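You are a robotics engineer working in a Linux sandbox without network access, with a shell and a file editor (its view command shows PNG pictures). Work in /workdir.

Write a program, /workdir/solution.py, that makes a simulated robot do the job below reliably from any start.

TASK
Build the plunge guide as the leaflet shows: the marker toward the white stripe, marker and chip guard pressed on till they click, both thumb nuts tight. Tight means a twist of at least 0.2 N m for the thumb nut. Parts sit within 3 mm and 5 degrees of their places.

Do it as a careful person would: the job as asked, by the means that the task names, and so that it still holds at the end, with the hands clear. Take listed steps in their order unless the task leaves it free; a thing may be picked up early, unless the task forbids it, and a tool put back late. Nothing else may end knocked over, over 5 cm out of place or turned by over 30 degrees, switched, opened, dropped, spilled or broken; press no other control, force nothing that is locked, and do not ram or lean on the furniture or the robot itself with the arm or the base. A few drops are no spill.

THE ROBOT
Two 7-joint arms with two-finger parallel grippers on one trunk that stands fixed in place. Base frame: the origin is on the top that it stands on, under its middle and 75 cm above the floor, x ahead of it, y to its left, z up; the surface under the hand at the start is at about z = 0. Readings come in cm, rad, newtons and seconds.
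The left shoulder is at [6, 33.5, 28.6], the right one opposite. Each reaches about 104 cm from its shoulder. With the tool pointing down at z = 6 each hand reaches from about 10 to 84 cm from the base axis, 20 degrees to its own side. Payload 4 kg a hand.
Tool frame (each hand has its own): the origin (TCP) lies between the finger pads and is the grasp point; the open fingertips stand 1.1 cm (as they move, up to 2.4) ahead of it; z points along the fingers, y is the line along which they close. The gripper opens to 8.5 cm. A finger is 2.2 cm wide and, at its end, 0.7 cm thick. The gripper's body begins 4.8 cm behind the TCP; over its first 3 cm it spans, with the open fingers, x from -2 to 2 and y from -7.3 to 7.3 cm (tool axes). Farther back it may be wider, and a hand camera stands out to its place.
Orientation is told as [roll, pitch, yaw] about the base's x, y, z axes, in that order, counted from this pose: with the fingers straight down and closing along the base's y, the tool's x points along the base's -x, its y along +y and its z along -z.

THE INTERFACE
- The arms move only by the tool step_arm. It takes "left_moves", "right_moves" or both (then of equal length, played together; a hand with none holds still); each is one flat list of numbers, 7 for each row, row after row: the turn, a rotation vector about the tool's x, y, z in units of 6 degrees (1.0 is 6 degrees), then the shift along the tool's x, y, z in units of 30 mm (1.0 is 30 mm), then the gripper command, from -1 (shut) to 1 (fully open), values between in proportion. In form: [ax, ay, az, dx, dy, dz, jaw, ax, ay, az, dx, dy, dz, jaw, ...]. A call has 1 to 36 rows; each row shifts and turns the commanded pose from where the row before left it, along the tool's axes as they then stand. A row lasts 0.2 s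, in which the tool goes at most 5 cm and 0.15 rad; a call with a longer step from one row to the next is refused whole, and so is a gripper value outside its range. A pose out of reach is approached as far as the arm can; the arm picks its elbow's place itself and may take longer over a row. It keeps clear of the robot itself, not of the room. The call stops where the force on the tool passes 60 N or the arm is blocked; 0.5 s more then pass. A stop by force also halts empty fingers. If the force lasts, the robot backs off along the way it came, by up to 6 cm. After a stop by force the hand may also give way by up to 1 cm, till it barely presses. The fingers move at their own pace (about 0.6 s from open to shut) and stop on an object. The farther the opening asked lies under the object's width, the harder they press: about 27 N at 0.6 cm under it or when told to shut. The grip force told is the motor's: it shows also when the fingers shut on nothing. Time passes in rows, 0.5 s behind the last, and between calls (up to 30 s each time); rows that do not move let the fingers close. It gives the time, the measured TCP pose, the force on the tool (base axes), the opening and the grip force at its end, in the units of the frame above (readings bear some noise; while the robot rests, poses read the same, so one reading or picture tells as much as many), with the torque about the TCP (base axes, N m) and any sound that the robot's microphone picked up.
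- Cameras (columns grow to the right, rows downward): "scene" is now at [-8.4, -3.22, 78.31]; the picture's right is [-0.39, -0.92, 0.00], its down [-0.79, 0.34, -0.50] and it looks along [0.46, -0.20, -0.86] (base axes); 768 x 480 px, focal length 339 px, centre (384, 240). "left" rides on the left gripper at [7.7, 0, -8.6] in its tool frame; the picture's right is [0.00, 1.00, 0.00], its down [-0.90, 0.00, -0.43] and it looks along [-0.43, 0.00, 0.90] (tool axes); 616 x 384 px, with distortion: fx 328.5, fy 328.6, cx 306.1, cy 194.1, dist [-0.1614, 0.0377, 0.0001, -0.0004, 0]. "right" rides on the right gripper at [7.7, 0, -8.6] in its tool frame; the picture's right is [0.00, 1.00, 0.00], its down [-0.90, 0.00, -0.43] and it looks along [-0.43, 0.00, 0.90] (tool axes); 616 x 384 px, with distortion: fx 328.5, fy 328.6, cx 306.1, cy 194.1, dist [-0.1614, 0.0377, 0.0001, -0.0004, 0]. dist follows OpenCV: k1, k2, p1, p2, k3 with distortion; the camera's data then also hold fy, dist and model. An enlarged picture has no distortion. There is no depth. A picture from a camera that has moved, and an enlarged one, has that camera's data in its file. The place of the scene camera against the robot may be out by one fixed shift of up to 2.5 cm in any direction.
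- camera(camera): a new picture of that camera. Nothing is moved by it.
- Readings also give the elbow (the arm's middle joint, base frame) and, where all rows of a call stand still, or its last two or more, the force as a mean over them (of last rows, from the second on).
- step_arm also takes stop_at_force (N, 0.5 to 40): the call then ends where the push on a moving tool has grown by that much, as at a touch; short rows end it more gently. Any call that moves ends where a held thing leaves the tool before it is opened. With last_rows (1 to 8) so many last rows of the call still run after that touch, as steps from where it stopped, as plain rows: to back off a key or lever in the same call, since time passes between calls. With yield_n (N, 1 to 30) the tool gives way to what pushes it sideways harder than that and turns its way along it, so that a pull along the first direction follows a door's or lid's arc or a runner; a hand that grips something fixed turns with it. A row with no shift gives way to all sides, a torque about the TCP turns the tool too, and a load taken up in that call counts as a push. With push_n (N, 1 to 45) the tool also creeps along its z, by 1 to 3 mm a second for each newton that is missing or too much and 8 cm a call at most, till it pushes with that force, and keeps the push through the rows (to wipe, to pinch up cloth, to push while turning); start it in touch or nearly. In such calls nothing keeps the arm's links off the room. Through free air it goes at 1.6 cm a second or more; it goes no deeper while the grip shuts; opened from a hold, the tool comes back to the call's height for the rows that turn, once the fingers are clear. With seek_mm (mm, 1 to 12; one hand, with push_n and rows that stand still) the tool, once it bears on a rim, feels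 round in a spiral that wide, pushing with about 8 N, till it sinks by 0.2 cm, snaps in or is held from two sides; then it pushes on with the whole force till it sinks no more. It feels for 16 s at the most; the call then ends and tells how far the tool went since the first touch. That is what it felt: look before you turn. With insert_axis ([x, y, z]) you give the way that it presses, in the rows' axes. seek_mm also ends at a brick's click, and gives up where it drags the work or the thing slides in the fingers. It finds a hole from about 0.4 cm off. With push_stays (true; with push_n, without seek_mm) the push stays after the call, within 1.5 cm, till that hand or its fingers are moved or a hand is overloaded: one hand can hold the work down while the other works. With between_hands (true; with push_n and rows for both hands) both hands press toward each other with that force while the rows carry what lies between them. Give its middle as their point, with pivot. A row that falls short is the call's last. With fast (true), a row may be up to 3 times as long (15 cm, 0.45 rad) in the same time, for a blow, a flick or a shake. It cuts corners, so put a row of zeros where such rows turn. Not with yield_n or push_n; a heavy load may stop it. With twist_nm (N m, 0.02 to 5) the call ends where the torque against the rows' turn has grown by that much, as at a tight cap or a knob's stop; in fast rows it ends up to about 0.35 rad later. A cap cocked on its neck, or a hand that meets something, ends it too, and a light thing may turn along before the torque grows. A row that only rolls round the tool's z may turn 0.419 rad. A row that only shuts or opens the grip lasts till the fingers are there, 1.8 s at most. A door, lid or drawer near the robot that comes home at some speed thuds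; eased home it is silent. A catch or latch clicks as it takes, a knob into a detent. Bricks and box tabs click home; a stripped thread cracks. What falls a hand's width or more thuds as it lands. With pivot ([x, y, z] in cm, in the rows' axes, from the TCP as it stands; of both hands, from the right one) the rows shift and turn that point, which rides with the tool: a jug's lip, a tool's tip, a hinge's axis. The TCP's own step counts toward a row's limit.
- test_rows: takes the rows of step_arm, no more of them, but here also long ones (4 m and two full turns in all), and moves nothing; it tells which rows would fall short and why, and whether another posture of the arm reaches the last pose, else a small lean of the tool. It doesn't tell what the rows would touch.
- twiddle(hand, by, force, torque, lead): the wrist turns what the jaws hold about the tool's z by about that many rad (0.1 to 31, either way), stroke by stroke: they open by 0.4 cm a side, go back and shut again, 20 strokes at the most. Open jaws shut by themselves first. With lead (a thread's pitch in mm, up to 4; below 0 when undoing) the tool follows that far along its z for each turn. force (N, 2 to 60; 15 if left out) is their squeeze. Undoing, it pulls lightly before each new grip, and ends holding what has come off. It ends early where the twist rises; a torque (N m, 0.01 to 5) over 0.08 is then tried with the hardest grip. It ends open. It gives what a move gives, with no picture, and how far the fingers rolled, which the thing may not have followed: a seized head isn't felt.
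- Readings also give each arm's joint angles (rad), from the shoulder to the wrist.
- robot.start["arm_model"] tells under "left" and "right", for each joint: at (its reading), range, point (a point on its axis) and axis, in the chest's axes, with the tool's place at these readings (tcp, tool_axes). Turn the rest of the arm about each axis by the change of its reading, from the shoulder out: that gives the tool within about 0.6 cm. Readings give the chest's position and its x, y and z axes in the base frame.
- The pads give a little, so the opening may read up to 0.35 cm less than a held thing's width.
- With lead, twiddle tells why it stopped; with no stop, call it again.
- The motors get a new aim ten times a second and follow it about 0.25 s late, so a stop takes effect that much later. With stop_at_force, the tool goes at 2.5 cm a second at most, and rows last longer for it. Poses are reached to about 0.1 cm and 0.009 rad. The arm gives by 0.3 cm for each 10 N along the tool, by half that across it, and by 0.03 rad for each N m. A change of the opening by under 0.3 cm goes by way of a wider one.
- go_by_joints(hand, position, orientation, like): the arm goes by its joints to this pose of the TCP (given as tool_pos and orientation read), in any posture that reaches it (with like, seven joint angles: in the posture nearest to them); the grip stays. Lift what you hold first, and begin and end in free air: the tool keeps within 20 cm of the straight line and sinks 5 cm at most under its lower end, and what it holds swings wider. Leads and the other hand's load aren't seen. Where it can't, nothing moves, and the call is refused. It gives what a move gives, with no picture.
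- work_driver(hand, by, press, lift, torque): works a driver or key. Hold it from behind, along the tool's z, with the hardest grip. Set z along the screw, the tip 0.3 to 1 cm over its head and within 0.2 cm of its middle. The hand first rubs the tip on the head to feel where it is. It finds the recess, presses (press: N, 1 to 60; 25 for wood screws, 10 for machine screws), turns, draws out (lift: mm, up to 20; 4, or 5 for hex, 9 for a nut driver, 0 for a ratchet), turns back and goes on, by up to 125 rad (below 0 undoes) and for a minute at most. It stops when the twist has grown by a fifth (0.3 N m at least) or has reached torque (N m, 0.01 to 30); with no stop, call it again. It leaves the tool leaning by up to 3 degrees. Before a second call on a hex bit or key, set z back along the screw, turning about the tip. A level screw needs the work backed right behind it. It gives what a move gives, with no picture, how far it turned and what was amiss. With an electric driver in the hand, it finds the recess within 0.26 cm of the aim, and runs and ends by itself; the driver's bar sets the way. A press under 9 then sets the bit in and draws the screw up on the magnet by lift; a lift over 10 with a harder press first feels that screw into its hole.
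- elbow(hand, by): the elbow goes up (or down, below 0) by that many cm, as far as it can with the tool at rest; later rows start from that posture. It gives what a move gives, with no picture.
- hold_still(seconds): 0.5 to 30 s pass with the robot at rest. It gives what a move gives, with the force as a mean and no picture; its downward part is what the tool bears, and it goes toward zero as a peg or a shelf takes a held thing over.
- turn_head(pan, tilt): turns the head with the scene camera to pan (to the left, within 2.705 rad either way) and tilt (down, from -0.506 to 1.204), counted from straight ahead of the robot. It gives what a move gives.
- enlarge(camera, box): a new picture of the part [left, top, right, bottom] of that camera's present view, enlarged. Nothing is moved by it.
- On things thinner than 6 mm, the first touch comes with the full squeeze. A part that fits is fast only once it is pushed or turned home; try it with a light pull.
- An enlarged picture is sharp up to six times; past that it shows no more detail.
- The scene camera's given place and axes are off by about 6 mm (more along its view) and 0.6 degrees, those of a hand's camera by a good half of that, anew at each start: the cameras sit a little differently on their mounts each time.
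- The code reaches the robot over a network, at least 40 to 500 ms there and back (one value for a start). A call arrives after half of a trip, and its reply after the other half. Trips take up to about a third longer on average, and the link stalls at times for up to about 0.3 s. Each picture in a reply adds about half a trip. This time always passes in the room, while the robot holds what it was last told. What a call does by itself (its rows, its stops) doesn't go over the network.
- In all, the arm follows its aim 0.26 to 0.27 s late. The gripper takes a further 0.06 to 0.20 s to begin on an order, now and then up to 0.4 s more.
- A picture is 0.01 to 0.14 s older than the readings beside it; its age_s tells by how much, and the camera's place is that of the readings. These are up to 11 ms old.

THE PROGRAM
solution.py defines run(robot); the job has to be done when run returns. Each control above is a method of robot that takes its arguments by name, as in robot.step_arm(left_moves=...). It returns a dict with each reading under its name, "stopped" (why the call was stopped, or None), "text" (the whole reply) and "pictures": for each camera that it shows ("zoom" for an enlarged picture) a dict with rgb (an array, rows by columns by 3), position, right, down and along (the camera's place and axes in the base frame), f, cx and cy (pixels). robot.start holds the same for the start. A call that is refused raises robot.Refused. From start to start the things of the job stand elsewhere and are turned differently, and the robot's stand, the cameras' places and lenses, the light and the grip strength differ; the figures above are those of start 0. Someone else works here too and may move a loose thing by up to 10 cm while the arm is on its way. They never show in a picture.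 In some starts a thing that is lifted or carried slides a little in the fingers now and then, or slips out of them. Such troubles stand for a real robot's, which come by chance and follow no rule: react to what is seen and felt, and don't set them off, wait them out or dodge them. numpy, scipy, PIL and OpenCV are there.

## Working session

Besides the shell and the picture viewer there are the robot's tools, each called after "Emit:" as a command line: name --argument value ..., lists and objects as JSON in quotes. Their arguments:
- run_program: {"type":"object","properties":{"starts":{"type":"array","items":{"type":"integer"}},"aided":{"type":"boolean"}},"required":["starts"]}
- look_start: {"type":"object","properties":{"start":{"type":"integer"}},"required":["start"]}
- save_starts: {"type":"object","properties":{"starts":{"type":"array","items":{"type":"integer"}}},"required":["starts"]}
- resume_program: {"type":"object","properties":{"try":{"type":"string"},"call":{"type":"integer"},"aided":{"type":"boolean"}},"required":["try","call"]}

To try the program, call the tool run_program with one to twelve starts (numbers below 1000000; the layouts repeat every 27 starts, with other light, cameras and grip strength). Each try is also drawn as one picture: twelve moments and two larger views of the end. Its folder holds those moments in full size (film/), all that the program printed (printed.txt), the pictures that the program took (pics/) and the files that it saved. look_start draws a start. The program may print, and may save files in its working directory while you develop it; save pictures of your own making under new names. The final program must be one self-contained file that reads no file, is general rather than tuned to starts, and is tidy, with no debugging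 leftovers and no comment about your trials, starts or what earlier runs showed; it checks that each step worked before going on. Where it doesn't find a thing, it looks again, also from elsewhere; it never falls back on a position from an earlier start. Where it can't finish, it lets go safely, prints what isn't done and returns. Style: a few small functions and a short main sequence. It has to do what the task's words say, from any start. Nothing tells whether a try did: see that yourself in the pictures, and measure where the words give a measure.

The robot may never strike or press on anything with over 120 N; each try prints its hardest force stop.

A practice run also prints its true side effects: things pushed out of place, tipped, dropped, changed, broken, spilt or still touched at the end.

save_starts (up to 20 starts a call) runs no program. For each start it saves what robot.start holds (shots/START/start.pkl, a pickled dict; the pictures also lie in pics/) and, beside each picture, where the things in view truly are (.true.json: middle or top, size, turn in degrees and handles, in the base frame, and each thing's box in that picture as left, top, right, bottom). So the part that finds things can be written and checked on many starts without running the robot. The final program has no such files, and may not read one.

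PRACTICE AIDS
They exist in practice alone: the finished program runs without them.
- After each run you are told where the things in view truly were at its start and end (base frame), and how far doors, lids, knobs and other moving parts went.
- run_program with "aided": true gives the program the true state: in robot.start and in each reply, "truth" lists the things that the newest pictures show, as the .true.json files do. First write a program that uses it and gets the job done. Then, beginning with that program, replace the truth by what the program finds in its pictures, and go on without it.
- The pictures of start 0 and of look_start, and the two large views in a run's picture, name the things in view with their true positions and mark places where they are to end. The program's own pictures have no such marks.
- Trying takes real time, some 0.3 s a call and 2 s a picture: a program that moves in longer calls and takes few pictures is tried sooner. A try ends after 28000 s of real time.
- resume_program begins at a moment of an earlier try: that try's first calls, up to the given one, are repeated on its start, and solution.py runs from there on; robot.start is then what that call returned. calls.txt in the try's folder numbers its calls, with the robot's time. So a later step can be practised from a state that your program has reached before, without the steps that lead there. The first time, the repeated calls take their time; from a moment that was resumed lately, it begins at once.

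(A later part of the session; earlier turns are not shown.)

```bash
cd /workdir && cat src/f_bench.py src/g_plans.py
```

```text
# ---------------------------------------------------------------- finding things

VIEWS = ((9, 22), (3, 33), (14, 17), (-2, 20), (12, 36))


def around(view):
    """A pose of the tool and some level with it, the nearest first."""
    shifts = pose(yaw=yaw_of(view)) @ poses((-16, -8, 0, 8, 16), (-9, 0, 9))
    return [pose(*shift) @ view for shift in sorted(shifts[:, :3, 3], key=norm)]


class Bench:
    """The two hands and all that is known of the things on the table."""

    def __init__(self, robot):
        self.hands = [Hand(robot, "left", 1), Hand(robot, "right", -1)]
        self.base, self.leaflet, self.stand, self.rest = Part("base"), Part("leaflet"), Part("stand"), Part("rest")
        self.parts, self.middle = parts_in_order(), None
        self.spindle = next(part for part in self.parts if part.name == "spindle")

    def solids(self, *but):
        things = [self.base, self.leaflet, self.stand, self.rest, *self.parts]
        return MAST + FEET + [solid for thing in things if thing.at is not None and thing not in but
                              for solid in thing.solids()]

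    def seat(self, part):
        return self.base.at @ pose(*part.seat)

    def seated(self, part):
        return upright(part.at) and norm((part.at - self.seat(part))[:3, 3] / (0.5, 0.5, 1.3)) < 1

    def other(self, hand):
        return self.hands[hand is self.hands[0]]

    def walls(self):
        """The job is laid out in a corner of the room."""
        return [] if self.middle is None else moved(pose(*self.middle), WALLS)

    def obstacles(self, hand, *but, parked=False):
        other = self.other(hand)
        posture = joints_for(other.sign, self.parking(other)) if parked else other.joints
        return TABLE + self.walls() + self.solids(hand.load, *but) + arm_solids(other.sign, posture, 5 * parked)

    def go(self, hand, goal):
        hand.travel(goal, self.obstacles(hand))

    def parking(self, hand):
        """High up at the hand's own side, but not far past the things on the table."""
        aside = 33 if self.middle is None else np.clip(hand.sign * self.middle[1] + 40, 33, 50)
        return pose(40, hand.sign * aside, 50, np.pi) @ DOWN

    def park(self, hand):
        if apart(hand.at, self.parking(hand)) > 2:
            self.go(hand, self.parking(hand))

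    def face(self, hand, thing, near):
        """Takes a hand to a pose close to another, from which its camera sees much of a thing."""
        solids, balls, edges = self.obstacles(hand), hand.balls(), thing.kind.edges[::2]

        def cost(view):
            hiding = self.solids(hand.load) + (hand.load.solids(view @ hand.held) if hand.load else [])
            seen = len(hand.imagine(view).shown(edges, thing.at, hiding)) / len(edges)
            return strain(hand.sign, [view], balls, solids) + 0.04 * apart(view, near) - 5 * seen

        self.go(hand, min(around(near), key=cost))

    def examine(self, hand, thing, guess, span=0.6):
        """Fits a thing that stands near a guess in an enlarged picture."""
        return locate(hand.look_at(thing.solids(guess), span + 0.3), thing, [guess], span, self.solids(thing))

    def examine_fallen(self, hand, thing, guess):
        return locate_fallen(hand.look_at(thing.solids(guess), 1.8), thing, guess, self.solids(thing))

    def confirm(self, hand, thing, guess, span=0.6):
        """Makes a thing's place exact; tells whether it lies the way that was thought."""
        frame, share = self.examine(hand, thing, guess, span)
        if thing.dropped:
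            found, better = self.examine_fallen(hand, thing, guess)
            if better > max(share + 0.05, FAIR):
                thing.at = found
                return False
        if share < FAIR:
            thing.mirages.append(guess)
            raise Trouble(f"the {thing.name} isn't where it was")
        thing.at = frame
        return True

    def hints(self, thing):
        """Where a thing may well be."""
        if thing is self.base:
            return [] if thing.at is None else [thing.at]
        stand = [raised(self.stand.at, thing.kind.lies)] if thing is self.spindle and self.stand.at is not None else []
        return stand + ([self.seat(thing)] if thing.dropped else [])

    def search(self, thing, pictures, areas):
        """Looks for a thing in wide pictures of hands that still stand where they took them."""
        for guess, picture in product(self.hints(thing), pictures):
            frame, share = self.examine(picture.hand, thing, guess)
            if share > SURE:
                thing.at = frame
                return True
        others, best, tried = self.solids(thing), FAIR, []
        found = sorted(((score, frame, picture.hand) for picture, rest, area in product(pictures, thing.rests, areas)
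                        for score, frame in candidates(picture, thing.kind, rest, area, others)),
                       key=lambda candidate: -candidate[0])
        for score, guess, hand in found:
            if best > SURE or len(tried) == 6:
                break
            middle = level(guess, thing.kind.height / 2)
            if not thing.dropped:
                frame, share = self.examine(hand, thing, guess)
            elif thing.kind.bar or not any(hand is by and apart(middle, at) < 1 for by, at in tried):
                frame, share = self.examine_fallen(hand, thing, guess)
            else:
                continue
            tried.append((hand, middle))
            share -= 0.12 * sum(apart(frame, mirage) < 1.5 for mirage in thing.mirages)
            if share > best and np.mean(distances(apply(frame, thing.kind.body), others).min(0) < -0.1) < 0.1:
                thing.at, best = frame, share
        return best > FAIR

    def overlook(self, middle):
        """Takes both hands to one place after another, and yields their wide pictures."""
        for ahead, aside in VIEWS:
            goals = [pose(max(middle[0] + ahead, 24), middle[1] + hand.sign * aside, 42, np.pi, 0.2) @ DOWN
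                     for hand in self.hands]
            outward_first = sorted(zip(self.hands, goals), key=lambda pair: pair[0].sign * (pair[0].at - pair[1])[1, 3])
            pictures, solids = [], TABLE + self.walls() + self.solids()
            for hand, goal in outward_first:
                easy = (view for view in around(goal) if strain(hand.sign, [view], hand.balls(), solids) <= 3)
                with suppress(Trouble):
                    self.go(hand, next(easy, goal))
                    pictures.append(hand.look())
            yield pictures

    def find_base(self):
        for pictures in self.overlook((22, 0)):
            if self.search(self.base, pictures, [(pose(20), (45, 45))]):
                self.base.at = pose(*self.base.at[:2, 3], yaw=yaw_of(self.base.at))
                return pictures
        raise Trouble("the base wasn't found")

    def find_leaflet(self, pictures):
        x, y = self.base.at[:2, 3]
        yaws = np.radians(np.arange(-124, -55, 3))
        frames = poses(np.arange(x + 12, x + 45, 0.8), np.arange(y - 26, y + 26, 0.8), yaws)
        for stride, blur, keep in ((5, 3.0, 1500), (1, 2.0, 1)):
            scores = sum(picture.agreement(self.leaflet.kind.edges[::stride], frames, blur) for picture in pictures)
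            frames = frames[np.argsort(scores)[-keep:]]
        self.leaflet.at = frames[0]

    def find_parts(self):
        """Makes sure of the base, and looks for every part whose place isn't known."""
        if self.base.at is None:
            self.find_base()
        if self.spindle.at is None and not self.spindle.done:
            self.stand.at = None
        wanted = [self.stand] + sorted((part for part in self.parts if not part.done),
                                       key=lambda part: (part.kind.colour == "grey", -part.kind.width))
        base_seen = False
        for pictures in chain(self.overlook(self.middle), self.retrace(wanted)):
            base_seen = base_seen or self.search(self.base, pictures, [(self.base.at, (14, 14))])
            table, plate = (pose(*self.middle), (52, 52)), (raised(self.base.at, PLATE), (8.5, 5.5))
            for part in wanted if base_seen else ():
                if part.at is None:
                    self.search(part, pictures, [table] + [plate] * part.dropped)
                if part.name == "bridge" and part.at is not None and self.rest.at is None:
                    self.rest.at = raised(part.at, -part.kind.lies)
            if base_seen and all(part.at is not None for part in wanted):
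                return
        for part in wanted[1:]:
            if part.at is None:
                part.lose()

    def circle(self, hand, frame):
        """Takes a hand to views of a place from above, with the wrist turned three ways; yields at each."""
        self.park(self.other(hand))
        balls, solids = hand.balls(), self.obstacles(hand)
        views = [(tilt, frame @ pose(z=9, yaw=yaw) @ DOWN @ pose(pitch=tilt) @ pose(z=-21))
                 for tilt in (0, 0.25, -0.25, 0.5, -0.5) for yaw in np.arange(18) * np.pi / 9]
        views = [(strain(hand.sign, [view], balls, solids) + abs(tilt), view) for tilt, view in views]
        views = [(cost, joints_for(hand.sign, view)[6], view) for cost, view in views if cost < np.inf]
        for wrist in (-1.5, 0, 1.5) if views else ():
            with suppress(Trouble):
                self.go(hand, min(views, key=lambda view: view[0] + (view[1] - wrist) ** 2)[2])
                yield

    def retrace(self, parts):
        """Wide pictures from round the places where parts got lost, as long as those are missing."""
        for part, hand in product(parts, self.hands):
            if part.at is None and part.last is not None:
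                with suppress(Trouble):
                    for _ in self.circle(hand, pose(*part.last[:2, 3])):
                        yield [hand.look()]

    def calibrate(self, hand):
        """Finds how a hand's camera sits on its mount: so that all its views put the base in one place."""
        points = self.base.kind.edges[::9, :3]

        def misses(values):
            truly = apply(self.base.at @ pose(*values[6:8], yaw=values[8]), points)
            off = [apply(given @ pose(*values[:6]) @ local, points) - truly for given, local in seen]
            return np.r_[np.ravel(off) / 0.05, values[:3] / 0.4, values[3:6] / 0.006]

        for _ in range(3):
            pictures = [hand.look_at(self.base.solids(), 1.5) for _ in self.circle(hand, self.base.at)]
            for span in (1.2, 0.6):
                fits = [(*locate(picture, self.base, [self.base.at], span, self.solids(self.base)), picture)
                        for picture in pictures]
                least = max([SURE] + [share - 0.15 for _, share, _ in fits])
                seen = [(picture.given, inv(picture.camera) @ frame) for frame, share, picture in fits if share > least]
                if seen:
                    values = least_squares(misses, np.zeros(9)).x
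                    hand.mount, self.base.at = pose(*values[:6]), self.base.at @ pose(*values[6:8], yaw=values[8])
            if len(seen) >= 2 and np.abs(misses(values)).max() < 6:
                hand.calibrated = True
                return self.park(hand)
            self.find_base()
        raise Trouble(f"the {hand.side} camera didn't get to see the base well")

    def survey(self):
        for hand in self.hands:
            hand.move(raised(hand.at, max(44 - hand.at[2, 3], 0)))
        for hand in sorted(self.hands, key=lambda hand: -abs(hand.at[1, 3])):
            self.park(hand)
        self.find_leaflet(self.find_base())
        self.middle = self.base.at[:2, 3]
        for hand in self.hands:
            self.calibrate(hand)
        self.find_parts()
# ---------------------------------------------------------------- choosing a hold

SLIGHT, STEEP = (0, 0.17, -0.17, 0.35, -0.35), (0.52, -0.52, 0.7, -0.7, 0.87, -0.87, 1.05, -1.05)
TAKING, LEAVING = 1.2, 0.9      # how much wider than a part the fingers open
HOME = ((None, 0),)             # instead of spots on the table: the part's place in the guide


@dataclass
class Plan:
    """Which hand takes a part and how, and where on the table it sets it down if it can't fit it with that hold."""
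    cost: float = np.inf
    hand: Hand = None
    hold: np.ndarray = None
    spot: np.ndarray = None


def breadth(kind, hold):
    """How wide a part is between the fingers: it is held by its sides, or else by its ends or askew."""
    askew = abs(hold[2, 1]) + abs(hold[0, 1]) * kind.bar
    return kind.width if askew < 0.01 else np.ptp(corners(kind.solids) @ hold[:3, 1])


def upright_holds(kind, tilts, end):
    """Poses of the tool in the frame of a part that stands upright."""
    for offset, tilt, side in product((0,) if end is None else kind.handles, tilts, (0, np.pi) if kind.turns else (0,)):
        height = kind.tips + 0.9 * np.cos(tilt) + 1.1 * abs(np.sin(tilt))
        yield pose(offset, z=height, yaw=side) @ DOWN @ pose(pitch=tilt) @ pose(z=0.9 - tip_reach(kind.width))


def fallen_holds(kind, tilts, start, end):
    """The same for a fallen part, with the fingertips clear of the table at its start and its end."""
    pitch, ways = np.pi if start[2, 2] < -0.5 else LYING, list(product(kind.grips, (0, np.pi)))
    if pitch == LYING and kind.height < 6:
        ways += product([kind.height / 2], (np.pi / 2, -np.pi / 2))
    for tilt, (grip, side) in product(tilts, ways):
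        hold = pose(z=grip, pitch=-pitch) @ pose(yaw=side) @ DOWN @ pose(pitch=tilt) @ pose(z=0.9)
        width = breadth(kind, hold)
        tips = np.array(list(product((-1.1, 1.1), np.multiply((-0.5, 0.5), width + TAKING + 1.4), [0])))
        for rest in (kind.grounded(frame) for frame in (start, end) if frame is not None):
            hold = inv(rest) @ raised(rest @ hold, max(0.25 - apply(rest @ hold, tips)[:, 2].min(), 0))
        if apply(inv(hold), np.array([(0, 0, grip - 0.4), (0, 0, grip + 0.4)]))[:, 2].min() < 0:
            yield hold @ pose(z=-tip_reach(width))


def makeshift_holds(kind, start):
    """Holds that only get a part out of a tight place: askew, off the middle of the pads, or high up."""
    rest = kind.grounded(start)
    turns = np.arange(24) * np.pi / 12 if kind.swivel(start) else (0, np.pi / 24)
    top = corners(moved(rest, kind.solids[:1] if kind.bar else kind.solids))[:, 2].max()
    tips = {max(top - 1.3, 0.2)} if kind.bar else {0.3, np.clip(top - 0.7, 0.3, PLATE + 0.25)}
    shifts = kind.handles if kind.bar else (0, 0.6, -0.6)
    for turn, tilt, shift, height in product(turns, (0, 0.3, 0.6, -0.3, -0.6), shifts, tips):
        place = pose(*level(rest, kind.height / 2)[:2, 3], height + 1.1 * abs(np.sin(tilt)), yaw_of(rest) + turn)
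        hold = inv(rest) @ place @ pose(shift) @ DOWN @ pose(pitch=tilt)
        if breadth(kind, hold) < 7:
            yield hold @ pose(z=-tip_reach(breadth(kind, hold)))


def slant_at(part, frame):
    """How a part is to drift as it is lifted, to get out from under the bracket of the mast."""
    overhead = corners(part.solids(frame)) * (1, 1, 0) + (0, 0, 10)
    return unit(frame[:2, 3]) * (distances(overhead, MAST).min() < 1.5)


def doubt(hand, tool):
    """What speaks against a pose much like one in which a hand has failed."""
    alike = sum(apart(tool, miss) < 2.2 and norm(turn_between(tool, miss)) < 0.25 for miss in hand.misses)
    return 6 * alike if alike < 2 else np.inf


def best_turn(bench, hand, part, frame, hold, opening, heights):
    """Of the turns in which a part looks the same at a place, the easiest for a hand, and its strain."""
    solids, balls = bench.obstacles(hand, part, parked=True), hand_balls(breadth(part.kind, hold) + opening)
    turns = part.kind.turns or np.arange(1 if part.kind.swivel(frame) else 24) * np.pi / 12
    frames, slant = [frame @ pose(yaw=turn) for turn in turns], slant_at(part, frame)
    costs = [strain(hand.sign, [withdrawn(frame @ hold, height, slant) for height in heights], balls, solids)
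             + doubt(hand, frame @ hold) for frame in frames]
    return min(costs), frames[np.argmin(costs)]


def best_take(bench, hand, part, hold, frame):
    return best_turn(bench, hand, part, frame, hold, TAKING, (0, 4, 9))


def best_put(bench, hand, part, hold):
    """The same for a part's place, and how high over it the part is let go. Screwing takes room for the elbow."""
    if part.name == "thumb nut" and distances(shoulder(hand.sign)[None], bench.walls()).min() < 20:
        return np.inf, None, None
    options = [(*best_turn(bench, hand, part, bench.seat(part), hold, LEAVING, (drop, drop + 4, part.entry + 4)), drop)
               for drop in part.drops]
    return min(options, key=lambda option: option[0] + option[2])


def first_spot(spots):
    return next((spot for spot, _ in spots), None)


def best_plan(bench, part, start, holds, spots=HOME):
    """The easiest way to take a part from a start to one of some spots, each with its cost."""
    best, ends = Plan(), (start, pose() if first_spot(spots) is None else first_spot(spots))
    for hold, hand in product(holds if spots else (), bench.hands):
        lean = np.arccos(min(1, *(-(end @ hold)[2, 2] for end in ends)))
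        cost = 8 * lean + overhang(part.kind, hold) ** 2 + 2 * part.tried.count(hand) if lean < 1.2 else np.inf
        if cost < best.cost:
            cost += best_take(bench, hand, part, hold, start)[0]
        for spot, more in spots:
            if cost + more < best.cost:
                last = best_put(bench, hand, part, hold) if spot is None else best_take(bench, hand, part, hold, spot)
                best = min(best, Plan(cost + more + last[0], hand, hold, spot), key=lambda way: way.cost)
    return best


def proper_plan(bench, part, start, tilts, spots=HOME):
    kind, end = part.kind, first_spot(spots)
    holds = upright_holds(kind, tilts, end) if start[2, 2] > 0.75 else fallen_holds(kind, tilts, start, end)
    return best_plan(bench, part, start, holds, spots)


def free_spots(bench, part, rest):
    """Poses on the table with much room round them, and what speaks against each."""
    (x, y), found = bench.middle, []
    yaws = np.arange(8 if part.kind.swivel(rest) else 1) * np.pi / 4
    spots = poses(np.arange(16, x + 24, 2), np.arange(y - 32, y + 33, 2), yaws) @ rest
    points = apply(spots, np.vstack([corners(part.kind.solids[:2])[::3], part.kind.body[::2]]))
    gaps = distances(points.reshape(-1, 3), bench.solids(part)).min(0).reshape(len(spots), -1).min(1)
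    remote = norm(spots[:, :2, 3] - (30, 0), axis=1) + norm(spots[:, :2, 3] - part.at[:2, 3], axis=1) / 2
    costs = np.where(gaps > 2, np.maximum(7 - gaps, 0) + 0.05 * remote, np.inf)
    while len(found) < 10 + 4 * len(yaws) and costs.min() < np.inf:
        spot = spots[costs.argmin()]
        found.append((spot, costs.min()))
        unlike = norm(spots[:, :2] - spot[:2], axis=1)
        costs[unlike[:, 3] + 4 * unlike[:, 1] < 7] = np.inf
    return found


def stop_plan(bench, part, rest, tilts):
    """The way to set a part on a free spot from which it can go on: if upright to its place, if lying to upright."""
    def onward(spot):
        goal = None if upright(spot) or part is bench.spindle else pose(*spot[:2, 3])
        return proper_plan(bench, part, spot, tilts, [(goal, 0)]).cost

    spots = [(spot, cost + onward(spot)) for spot, cost in free_spots(bench, part, rest)]
    return proper_plan(bench, part, part.at, SLIGHT + STEEP, spots)


def shift_plan(bench, part):
    """The way to get a part onto a free spot as it lies; a bar is rolled on the way, so that it settles upright."""
    rest = inv(level(part.at, part.kind.height / 2)) @ part.at
    rest = part.kind.resting(0.66 * rest[2, 1]) if part.kind.bar else part.kind.grounded(rest)
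    return best_plan(bench, part, part.at, makeshift_holds(part.kind, part.at), free_spots(bench, part, rest))


def cramped(bench, spot):
    """Whether, with the base on a spot, no hand has the room to turn a nut on one of its posts."""
    trial, hold = copy(bench), next(upright_holds(KINDS["thumb nut"], (0,), None))
    trial.base = replace(bench.base, at=spot)
    return any(min(best_put(trial, hand, nut, hold)[0] for hand in bench.hands) > 3 for nut in bench.parts[-2:])


def base_plans(bench, base):
    """The way to set the base down in the open. The fingers close on a post along the base, so that it can't swing."""
    holds = [pose(x, z=13.2, yaw=side) @ DOWN for x, side in product(POSTS, (np.pi / 2, -np.pi / 2))]
    spots = [(spot, cost) for spot, cost in free_spots(bench, base, pose())
             if norm(turn_between(base.at, spot)) < 0.5 and not cramped(bench, spot)]
    yield best_plan(bench, base, base.at, holds, spots)


def plans(bench, part):
    """A nearly upright hold; else a stop on the table for a new hold; else a steep hold; else any hold."""
    slight, steep = ((0,), ()) if part.name == "thumb nut" else (SLIGHT, STEEP)
    if upright(part.at):
        yield proper_plan(bench, part, part.at, slight)
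    if part is not bench.spindle and part.at[2, 2] > -0.5:
        yield stop_plan(bench, part, pose(), slight)
    if upright(part.at) or part is bench.spindle:
        yield proper_plan(bench, part, part.at, slight + steep)
    if not upright(part.at) and part.kind.grips:
        yield stop_plan(bench, part, part.kind.resting(part.kind.falls[0]), STEEP)
    if part.dropped:
        yield shift_plan(bench, part)


def plan(bench, part):
    for way in (base_plans if part is bench.base else plans)(bench, part):
        if way.cost < np.inf:
            return way
    raise Trouble(f"no hand can take the {part.name} to its place")
```

```bash
cd /workdir && cat src/h_steps.py src/e_hand.py
```

```text
# ---------------------------------------------------------------- handling a part

def pinch(hand):
    """The frame of the place where the pads press."""
    return hand.at @ pose(z=tip_reach(hand.width) - 0.9)


def see_load(hand, picture, guess):
    """Fits the load, which the fingers leave free to slide and to tip in one plane."""
    part = hand.load
    return fit(picture, part.kind.edges, guess, pinch(hand), (0.2, 0.05, 0.2, 0.005, 0.05, 0.005), part.solids(guess))


def take(bench, hand, part, hold):
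    frame, width = best_take(bench, hand, part, hold, part.at)[1], breadth(part.kind, hold)
    slant = slant_at(part, frame)
    hand.open(width + TAKING)
    hand.misses.append(frame @ hold)
    bench.go(hand, withdrawn(frame @ hold, 8, slant))
    try:
        if not bench.confirm(hand, part, frame):
            return
        frame, hand.slant = part.at, slant
        hand.move(withdrawn(frame @ hold, corners(part.solids())[:, 2].max() + 4 - (frame @ hold)[2, 3]))
        if not hand.feel(frame @ hold, 6, step=0.5):
            raise Trouble(f"the fingers don't get down to the {part.name}")
        hand.move(frame @ hold)
        hand.open(0)
        if not (width - 0.4 if width == part.kind.width else 0.7) < hand.width < width + 0.4:
            raise Trouble(f"the fingers missed the {part.name}")
        picture = hand.look_at(part.solids(), 1.0)
        part.at, share = locate(picture, part, [frame], 0.5, bench.solids(part))
        if share < FAIR:
            raise Trouble(f"the {part.name} isn't well in the fingers")
    except Trouble:
        part.lose()
        raise
    hand.misses.pop()
    hand.load, hand.held, hand.grip, hand.origin = part, inv(hand.at) @ part.at, hand.width, part.at
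    hand.seen = inv(picture.camera) @ see_load(hand, picture, part.at)[0]


def review_hold(hand):
    """Sees whether the load has slid or tipped in the fingers since the grasp."""
    part, picture = hand.load, hand.look_at(hand.load.solids(), 1.0)
    before = picture.camera @ hand.seen
    slides = np.array([pose(x, 0, z, pitch=pitch) for x in np.linspace(-0.5, 0.5, 11)
                       for z in np.linspace(-0.5, 0.9, 15) for pitch in np.linspace(-0.2, 0.2, 11)])
    slid = align(picture, part.kind.edges, before, about(pinch(hand), slides) @ before, 0.05, part.solids())[0]
    same, slid = see_load(hand, picture, before), see_load(hand, picture, slid)
    frame, share = slid if slid[1] > same[1] + 0.05 else same
    shifts = picture.pixels(apply(frame, part.kind.body)) - picture.pixels(apply(before, part.kind.body))
    if share > FAIR and norm(shifts, axis=1).max() > 0.06 * picture.scale(frame[:3, 3]):
        hand.held, hand.seen = hand.held @ inv(before) @ frame, inv(picture.camera) @ frame
        part.at = hand.at @ hand.held


def carry(hand, frame, height, force, step=0.25):
    """Moves the load slowly to a height over a pose; tells whether it got there without meeting this force."""
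    return hand.feel(raised(frame, height) @ inv(hand.held), force, step)


def line_up(hand, seat, heights):
    """Eases the load through some heights over its way in, till it stands straight over that."""
    for step, height in enumerate((*heights, *[0.3] * 5)):
        off = (hand.load.at - seat)[:2, 3]
        if step >= len(heights) and norm(off) < 0.06:
            break
        carry(hand, pose(*0.4 * off) @ seat, hand.load.entry + height, 6, step=0.5)


def let_go(hand):
    hand.open(hand.width + LEAVING)
    hand.rise()
    if hand.at[2, 3] < 21:
        hand.move(raised(hand.at, 22 - hand.at[2, 3]))


def set_down(bench, hand, spot):
    """Sets the load on the table. A bar that may hang down is laid over its far end, like a plank."""
    part = hand.load
    hand.rise()
    spot = best_take(bench, hand, part, inv(hand.held), spot)[1]
    lever, slant = overhang(part.kind, inv(hand.held)), slant_at(part, spot)
    if abs(lever) > 1 and not slant.any():
        arc = [spot @ pose(np.sign(lever) * along, z=up) @ inv(hand.held)
               for along, up in (abs(lever) + 7.5) * np.array([(0.85, 1.1), (0.45, 0.87), (0.15, 0.55)])]
        bench.go(hand, arc[0])
        for tool in arc[1:]:
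            hand.feel(tool, 10, step=0.5)
    else:
        bench.go(hand, withdrawn(spot @ inv(hand.held), 8, slant))
    review_hold(hand)
    if carry(hand, spot, 0.6, 10, step=0.5):
        carry(hand, spot, -0.8, 4, step=0.15)
    part.at, hand.slant = spot, slant
    let_go(hand)


def bring(bench, hand):
    """Brings the load to just over its way in. Gives its place and how high over that it is to be let go."""
    part = hand.load
    hand.rise()
    _, seat, drop = best_put(bench, hand, part, inv(hand.held))
    above, within = raised(seat, part.entry + 3) @ inv(hand.held), inv(bench.base.at) @ seat
    bench.face(hand, bench.base, raised(above, max(26 - above[2, 3], 0)))
    bench.confirm(hand, bench.base, bench.base.at, 0.4)
    seat = bench.base.at @ within
    bench.go(hand, raised(seat, part.entry + 3) @ inv(hand.held))
    review_hold(hand)
    line_up(hand, seat, (1.4, 0.9, 0.5))
    return seat, drop


def sink(hand, seat, drop):
    """Lowers the load; tells whether it got down to a height over its place."""
    part = hand.load
    stages = [(part.entry - 3, 10, 0.25), (drop + 0.6, 10, 0.5)] * (part.entry > 4)
    for stage in (*stages, (drop - 0.2, 10 if stages else 6, 0.2)):
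        if not carry(hand, seat, *stage):
            break
    return (part.at - seat)[2, 3] < drop + 0.4


def lower(hand, seat, drop):
    """Lowers the load to its place; if it catches, lines it up anew, and then feels for the way in."""
    if sink(hand, seat, drop):
        return True
    if (hand.load.at - seat)[2, 3] > hand.load.entry - 1:
        line_up(hand, seat, (0.6,))
    if not sink(hand, seat, drop):
        hand.press(12, seek_mm=3)
    return (hand.load.at - seat)[2, 3] < drop + 0.4


def click_on(hand, seat, drop):
    hand.clicked = False
    carry(hand, seat, drop - 0.2, 10, step=0.2)
    if not hand.clicked and (hand.load.at - seat)[2, 3] > drop + 0.4:
        hand.press(12, seek_mm=3)
    for force in (8, 14, 20):
        if not hand.clicked:
            hand.press(force)
    return hand.clicked


def screw_on(hand, seat, drop):
    carry(hand, seat, drop + 0.3, 3, step=0.15)
    hand.press(5)
    hand.press(5, roll=np.clip(JOINT_LIMITS[6] - 0.2 - hand.joints[6], 0, 1.6))
    hand.load = None
    for _ in range(6):
        reply = hand.read(hand.call("twiddle", hand=hand.side, by=31, lead=1.25, torque=0.3))
        if reply["stopped"]:
            break
    return "torque asked for" in (reply["stopped"] or "")


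FASTENING = {"chip guard": click_on, "marker": click_on, "thumb nut": screw_on}


def put(bench, hand):
    part = hand.load
    for attempt in range(3):
        if attempt == 0 and bench.seated(part):
            seat, drop = pose(*bench.seat(part)[:3, 3], yaw_of(part.at)), 0
        else:
            seat, drop = bring(bench, hand)
        part.fast = FASTENING.get(part.name, lower)(hand, seat, drop)
        if part.fast:
            part.at = seat
            return let_go(hand)
        if not hand.load:
            part.lose()
            break
    raise Trouble(f"the {part.name} doesn't go home")


def inspect(bench, hand, part):
    """Looks whether a part sits in its place; from then on it counts as a piece of the base."""
    seat = part.at = bench.seat(part)
    for turn in (0, 0.8, -1.6):
        bench.face(hand, part, about(seat, pose(yaw=turn)) @ hand.at)
        frame, share = fit(hand.look_at(part.solids()), KINDS[part.name].edges, seat, seat, (0.1, 0.1, 0.3, 0, 0, 0),
                           bench.solids(), 0.3)
        if share > FAIR and norm((frame - seat)[:3, 3] / (0.45, 0.45, 0.55)) < 1:
            bench.base.kind.solids = bench.base.kind.solids + part.solids(pose(*part.seat))
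            part.at, part.done = None, True
            return
    part.lose()
    raise Trouble(f"the {part.name} isn't seen in its place")


def advance(bench, part):
    """Takes a part to its place, or a step nearer to that."""
    if part.at is None:
        raise Trouble(f"the {part.name} wasn't found")
    if bench.seated(part) and (part.fast or part.name not in FASTENING):
        return inspect(bench, min(bench.hands, key=lambda hand: apart(hand.at, part.at)), part)
    way = plan(bench, part)
    part.tried.append(way.hand)
    bench.park(bench.other(way.hand))
    take(bench, way.hand, part, way.hold)
    if not way.hand.load:
        return
    if way.spot is None:
        put(bench, way.hand)
        return inspect(bench, way.hand, part)
    set_down(bench, way.hand, way.spot)
    if part.dropped and part.kind.bar:
        part.lose()
        bench.find_parts()


def release(bench):
    """Puts back what a hand still holds, and takes the hands up."""
    for hand in bench.hands:
        for _ in range(2):
            with suppress(Trouble):
                if hand.load:
                    set_down(bench, hand, hand.origin)
        with suppress(Trouble):
            if hand.load:
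                hand.feel(raised(hand.at, -hand.at[2, 3]), 4, step=0.5)
                hand.load.lose()
            if hand.load or hand.at[2, 3] < 24:
                let_go(hand)


def make_room(bench):
    """Sets the base down in the open if it stands too near the robot."""
    for _ in range(4):
        if not cramped(bench, bench.base.at):
            break
        with suppress(Trouble):
            way = plan(bench, bench.base)
            bench.park(bench.other(way.hand))
            take(bench, way.hand, bench.base, way.hold)
            if way.hand.load:
                set_down(bench, way.hand, way.spot)
        release(bench)
        bench.find_parts()


def install(bench, part):
    for _ in range(14):
        try:
            advance(bench, part)
        except Trouble as trouble:
            print(f"{trouble}; looking again")
            release(bench)
            bench.find_parts()
        if part.done:
            return
    raise Trouble(f"the {part.name} can't be fitted")


def run(robot):
    bench = Bench(robot)
    try:
        bench.survey()
        make_room(bench)
        for part in bench.parts:
            install(bench, part)
    except Trouble as trouble:
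        release(bench)
        print(f"{trouble}; not done:", ", ".join(part.name for part in bench.parts if not part.done))
    for hand in bench.hands:
        with suppress(Trouble):
            bench.park(hand)
# ---------------------------------------------------------------- moving a hand

class Hand:
    """One arm with its gripper and its camera."""

    def __init__(self, robot, side, sign):
        self.robot, self.side, self.sign = robot, side, sign
        self.mirror = np.array([-sign, 1, sign, 1, sign, 1, sign])
        self.mount = pose()                 # how the camera truly sits against its given place
        self.load, self.held = None, None   # the part in the fingers, and its pose in the tool's frame
        self.seen, self.grip = None, 0.0    # that pose in the camera's frame, and the opening, as at the grasp
        self.origin = None                  # where the part was taken from
        self.slant = (0, 0)                 # how the hand has to drift as it rises from where it is
        self.misses = []                    # the poses in which it failed to take a part
        self.jaw, self.calibrated, self.clicked = 1.0, False, False
        self.read(robot.start)
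        self.view = Picture(robot.start["pictures"][side], self)

    def call(self, control, **arguments):
        try:
            return getattr(self.robot, control)(**arguments)
        except self.robot.Refused as reason:
            raise Refusal(f"{control} was refused: {reason}") from reason

    def read(self, reply):
        reading = {key.split("_", 1)[1]: value for key, value in reply.items() if key.startswith(self.side + "_")}
        self.at = pose(*reading["tool_pos"], *reading["orientation"][::-1]) @ DOWN
        self.joints, self.width = self.mirror * reading["joint angles"], reading["grip_width"]
        self.clicked |= any(line.startswith("heard") and ("snap" in line or "click" in line)
                            for line in reply["text"].splitlines())
        if self.load:
            self.load.at = self.at @ self.held
        return reply

    def check_load(self):
        if self.load and self.width < self.grip - 0.45:
            part, self.load = self.load, None
            part.lose()
            raise Trouble(f"the {part.name} slipped out")

    def check(self, reply):
        self.check_load()
        if reply["stopped"]:
            raise Trouble(f"the {self.side} arm {reply['stopped']}")

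    def play(self, rows, **options):
        for some in pieces(rows, 36):
            moves = [float(value) for row in some for value in (*row, self.jaw)]
            reply = self.read(self.call("step_arm", **{self.side + "_moves": moves}, **options))
            if reply["stopped"]:
                break
        return reply

    def rows(self, path, step):
        """The rows that take the tool along straight lines through these poses."""
        rows = []
        for start, end in zip([self.at, *path], path):
            turn, shift = turn_between(start, end), (end - start)[:3, 3] @ start[:3, :3]
            count = int(max(norm(shift) / step, norm(turn) / 0.145)) + 1
            for done in np.arange(count) / count:
                along = Rotation.from_rotvec(-turn * done).apply(shift)
                rows.append([*np.degrees(turn) / 6 / count, *along / 3 / count])
        return rows

    def move(self, *path, step=4.0):
        self.check(self.play(self.rows(path, step)))

    def rise(self):
        slant, self.slant = self.slant, (0, 0)
        self.move(withdrawn(self.at, CLEAR), withdrawn(self.at, 8, slant), step=1.75)

    def feel(self, goal, force, step=0.25):
        """Moves slowly toward a pose; tells whether it got there without meeting this force."""
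        reply = self.play(self.rows([goal], step), stop_at_force=force)
        self.check_load()
        return not reply["stopped"] and apart(self.at, goal) < 1.5

    def press(self, force, roll=0.0, **options):
        rows, down = [[0, 0, np.degrees(roll) / 30, 0, 0, 0]] * 5, -self.at[2, :3]
        self.play(rows, push_n=force, insert_axis=down.tolist(), **options)
        self.check_load()

    def open(self, width):
        self.load, self.jaw = None, float(np.clip(width / 4.25 - 1, -1, 1))
        self.play([[0] * 6])

    def balls(self):
        """The hand and its load, also as that may come to hang."""
        if not self.load:
            return hand_balls(self.width)
        lever = overhang(self.load.kind, inv(self.held))
        angles = np.sign(lever) * np.array((0, 0.7, 1.4) if abs(lever) > 1 else (0,))
        droops = [about(pose(-lever, z=2), pose(pitch=angle)) for angle in angles]
        points = np.vstack([corners(self.load.solids(self.held @ droop)) for droop in droops])
        return np.vstack([hand_balls(self.width), np.c_[points, np.full(len(points), 0.3)]])

    def imagine(self, tool):
        """A stand-in for the wide picture that the camera would give with the tool at this pose."""
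        view = copy(self.view)
        view.given, view.fingers = tool @ CAMERA, moved(tool, finger_solids(self.width))
        return view

    def look(self):
        return Picture(self.call("camera", camera=self.side)["pictures"][self.side], self)

    def look_at(self, solids, margin=0.6):
        """A picture enlarged on these solids."""
        points = corners([(at, size + (0, 0, margin / 2, margin)) for at, size in solids])
        pixels, whole = self.imagine(self.at).pixels(points), self.view.size
        size = whole * np.clip((np.ptp(pixels, axis=0) / whole).max(), 1 / 6, 1)
        corner = np.clip((pixels.min(0) + pixels.max(0) - size) / 2, 0, whole - size)
        box = [int(value) for value in (*corner, *(corner + size))]
        return Picture(self.call("enlarge", camera=self.side, box=box)["pictures"]["zoom"], self)

    def above(self, frame, height):
        """The highest pose over another, up to a height, that the arm can take."""
        lifts = (raised(frame, by) for by in np.arange(height - frame[2, 3], 0, -3))
        return next((lift for lift in lifts if joints_for(self.sign, lift) is not None), frame)

    def way(self, goal, solids):
        """The lowest free way to a pose: up to a start, through some postures to an end, and down."""
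        balls, ways, chance = self.balls(), [], np.random.default_rng(0)

        def add(start, end, stops):
            postures = np.vstack([np.linspace(a, b, 25) for a, b in zip(stops, stops[1:])])
            ways.append((room(self.sign, postures, balls, solids).min(), start, end, stops))
            return ways[-1][0] > 2.5

        for height in np.arange(min(self.at[2, 3], goal[2, 3]), 56, 3):
            start, end = self.above(self.at, height), self.above(goal, height)
            first, last = joints_for(self.sign, start), joints_for(self.sign, end)
            first = self.joints if first is None or abs(first[6] - self.joints[6]) > 2 else first
            if last is not None and add(start, end, [first, last]):
                break
        plain = list(ways)
        for count in range(300 if plain and max(way[0] for way in plain) < 1 else 0):
            best = max(ways, key=lambda way: way[0])
            if count > 80 and best[0] > 0.5:
                break
            _, start, end, stops = best if count % 3 == 2 else plain[chance.integers(len(plain))]
            spread = 0.1 if len(stops) == 3 else chance.uniform(0.15, 0.7)
            detour = np.mean(stops[1:-1] or stops, axis=0) + spread * chance.normal(size=7) * (1, 1, 0, 1, 0, 1, 0)
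            possible = np.all(np.abs(detour) < JOINT_LIMITS - 0.1) and detour[3] > 0.3
            if possible and add(start, end, [stops[0], detour, stops[-1]]):
                break
        best = max(ways, key=lambda way: way[0], default=None)
        if not best or best[0] < min(0.3, room(self.sign, [self.joints, best[3][-1]], balls, solids).min() - 0.3):
            raise Trouble(f"the {self.side} arm has no free way")
        return best[1:]

    def travel(self, goal, solids):
        start, end, stops = self.way(goal, solids)
        if apart(self.at, start) > 0.1:
            self.move(start)
        if np.ptp(stops, axis=0).max() < 0.4 and apart(start, end) < 16 and len(stops) == 2:
            return self.move(end, goal, step=3.0)
        legs = [np.linspace(a, b, int(np.abs(b - a)[:6].max() / 1.4) + 2) for a, b in zip(stops, stops[1:])]
        for first, last in (pair for leg in legs for pair in zip(leg, leg[1:])):
            try:
                self.swing(last)
            except Refusal:
                self.move(*(arm_frames(self.sign, q)[2] for q in np.linspace(first, last, 13)[1:]))
        if apart(end, goal) > 0.1:
            self.move(goal)

    def swing(self, posture):
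        goal = arm_frames(self.sign, posture)[2]
        angles = Rotation.from_matrix((goal @ DOWN)[:3, :3]).as_euler("xyz")
        self.check(self.read(self.call("go_by_joints", hand=self.side, position=goal[:3, 3].tolist(),
                                       orientation=angles.tolist(), like=(self.mirror * posture).tolist())))
```

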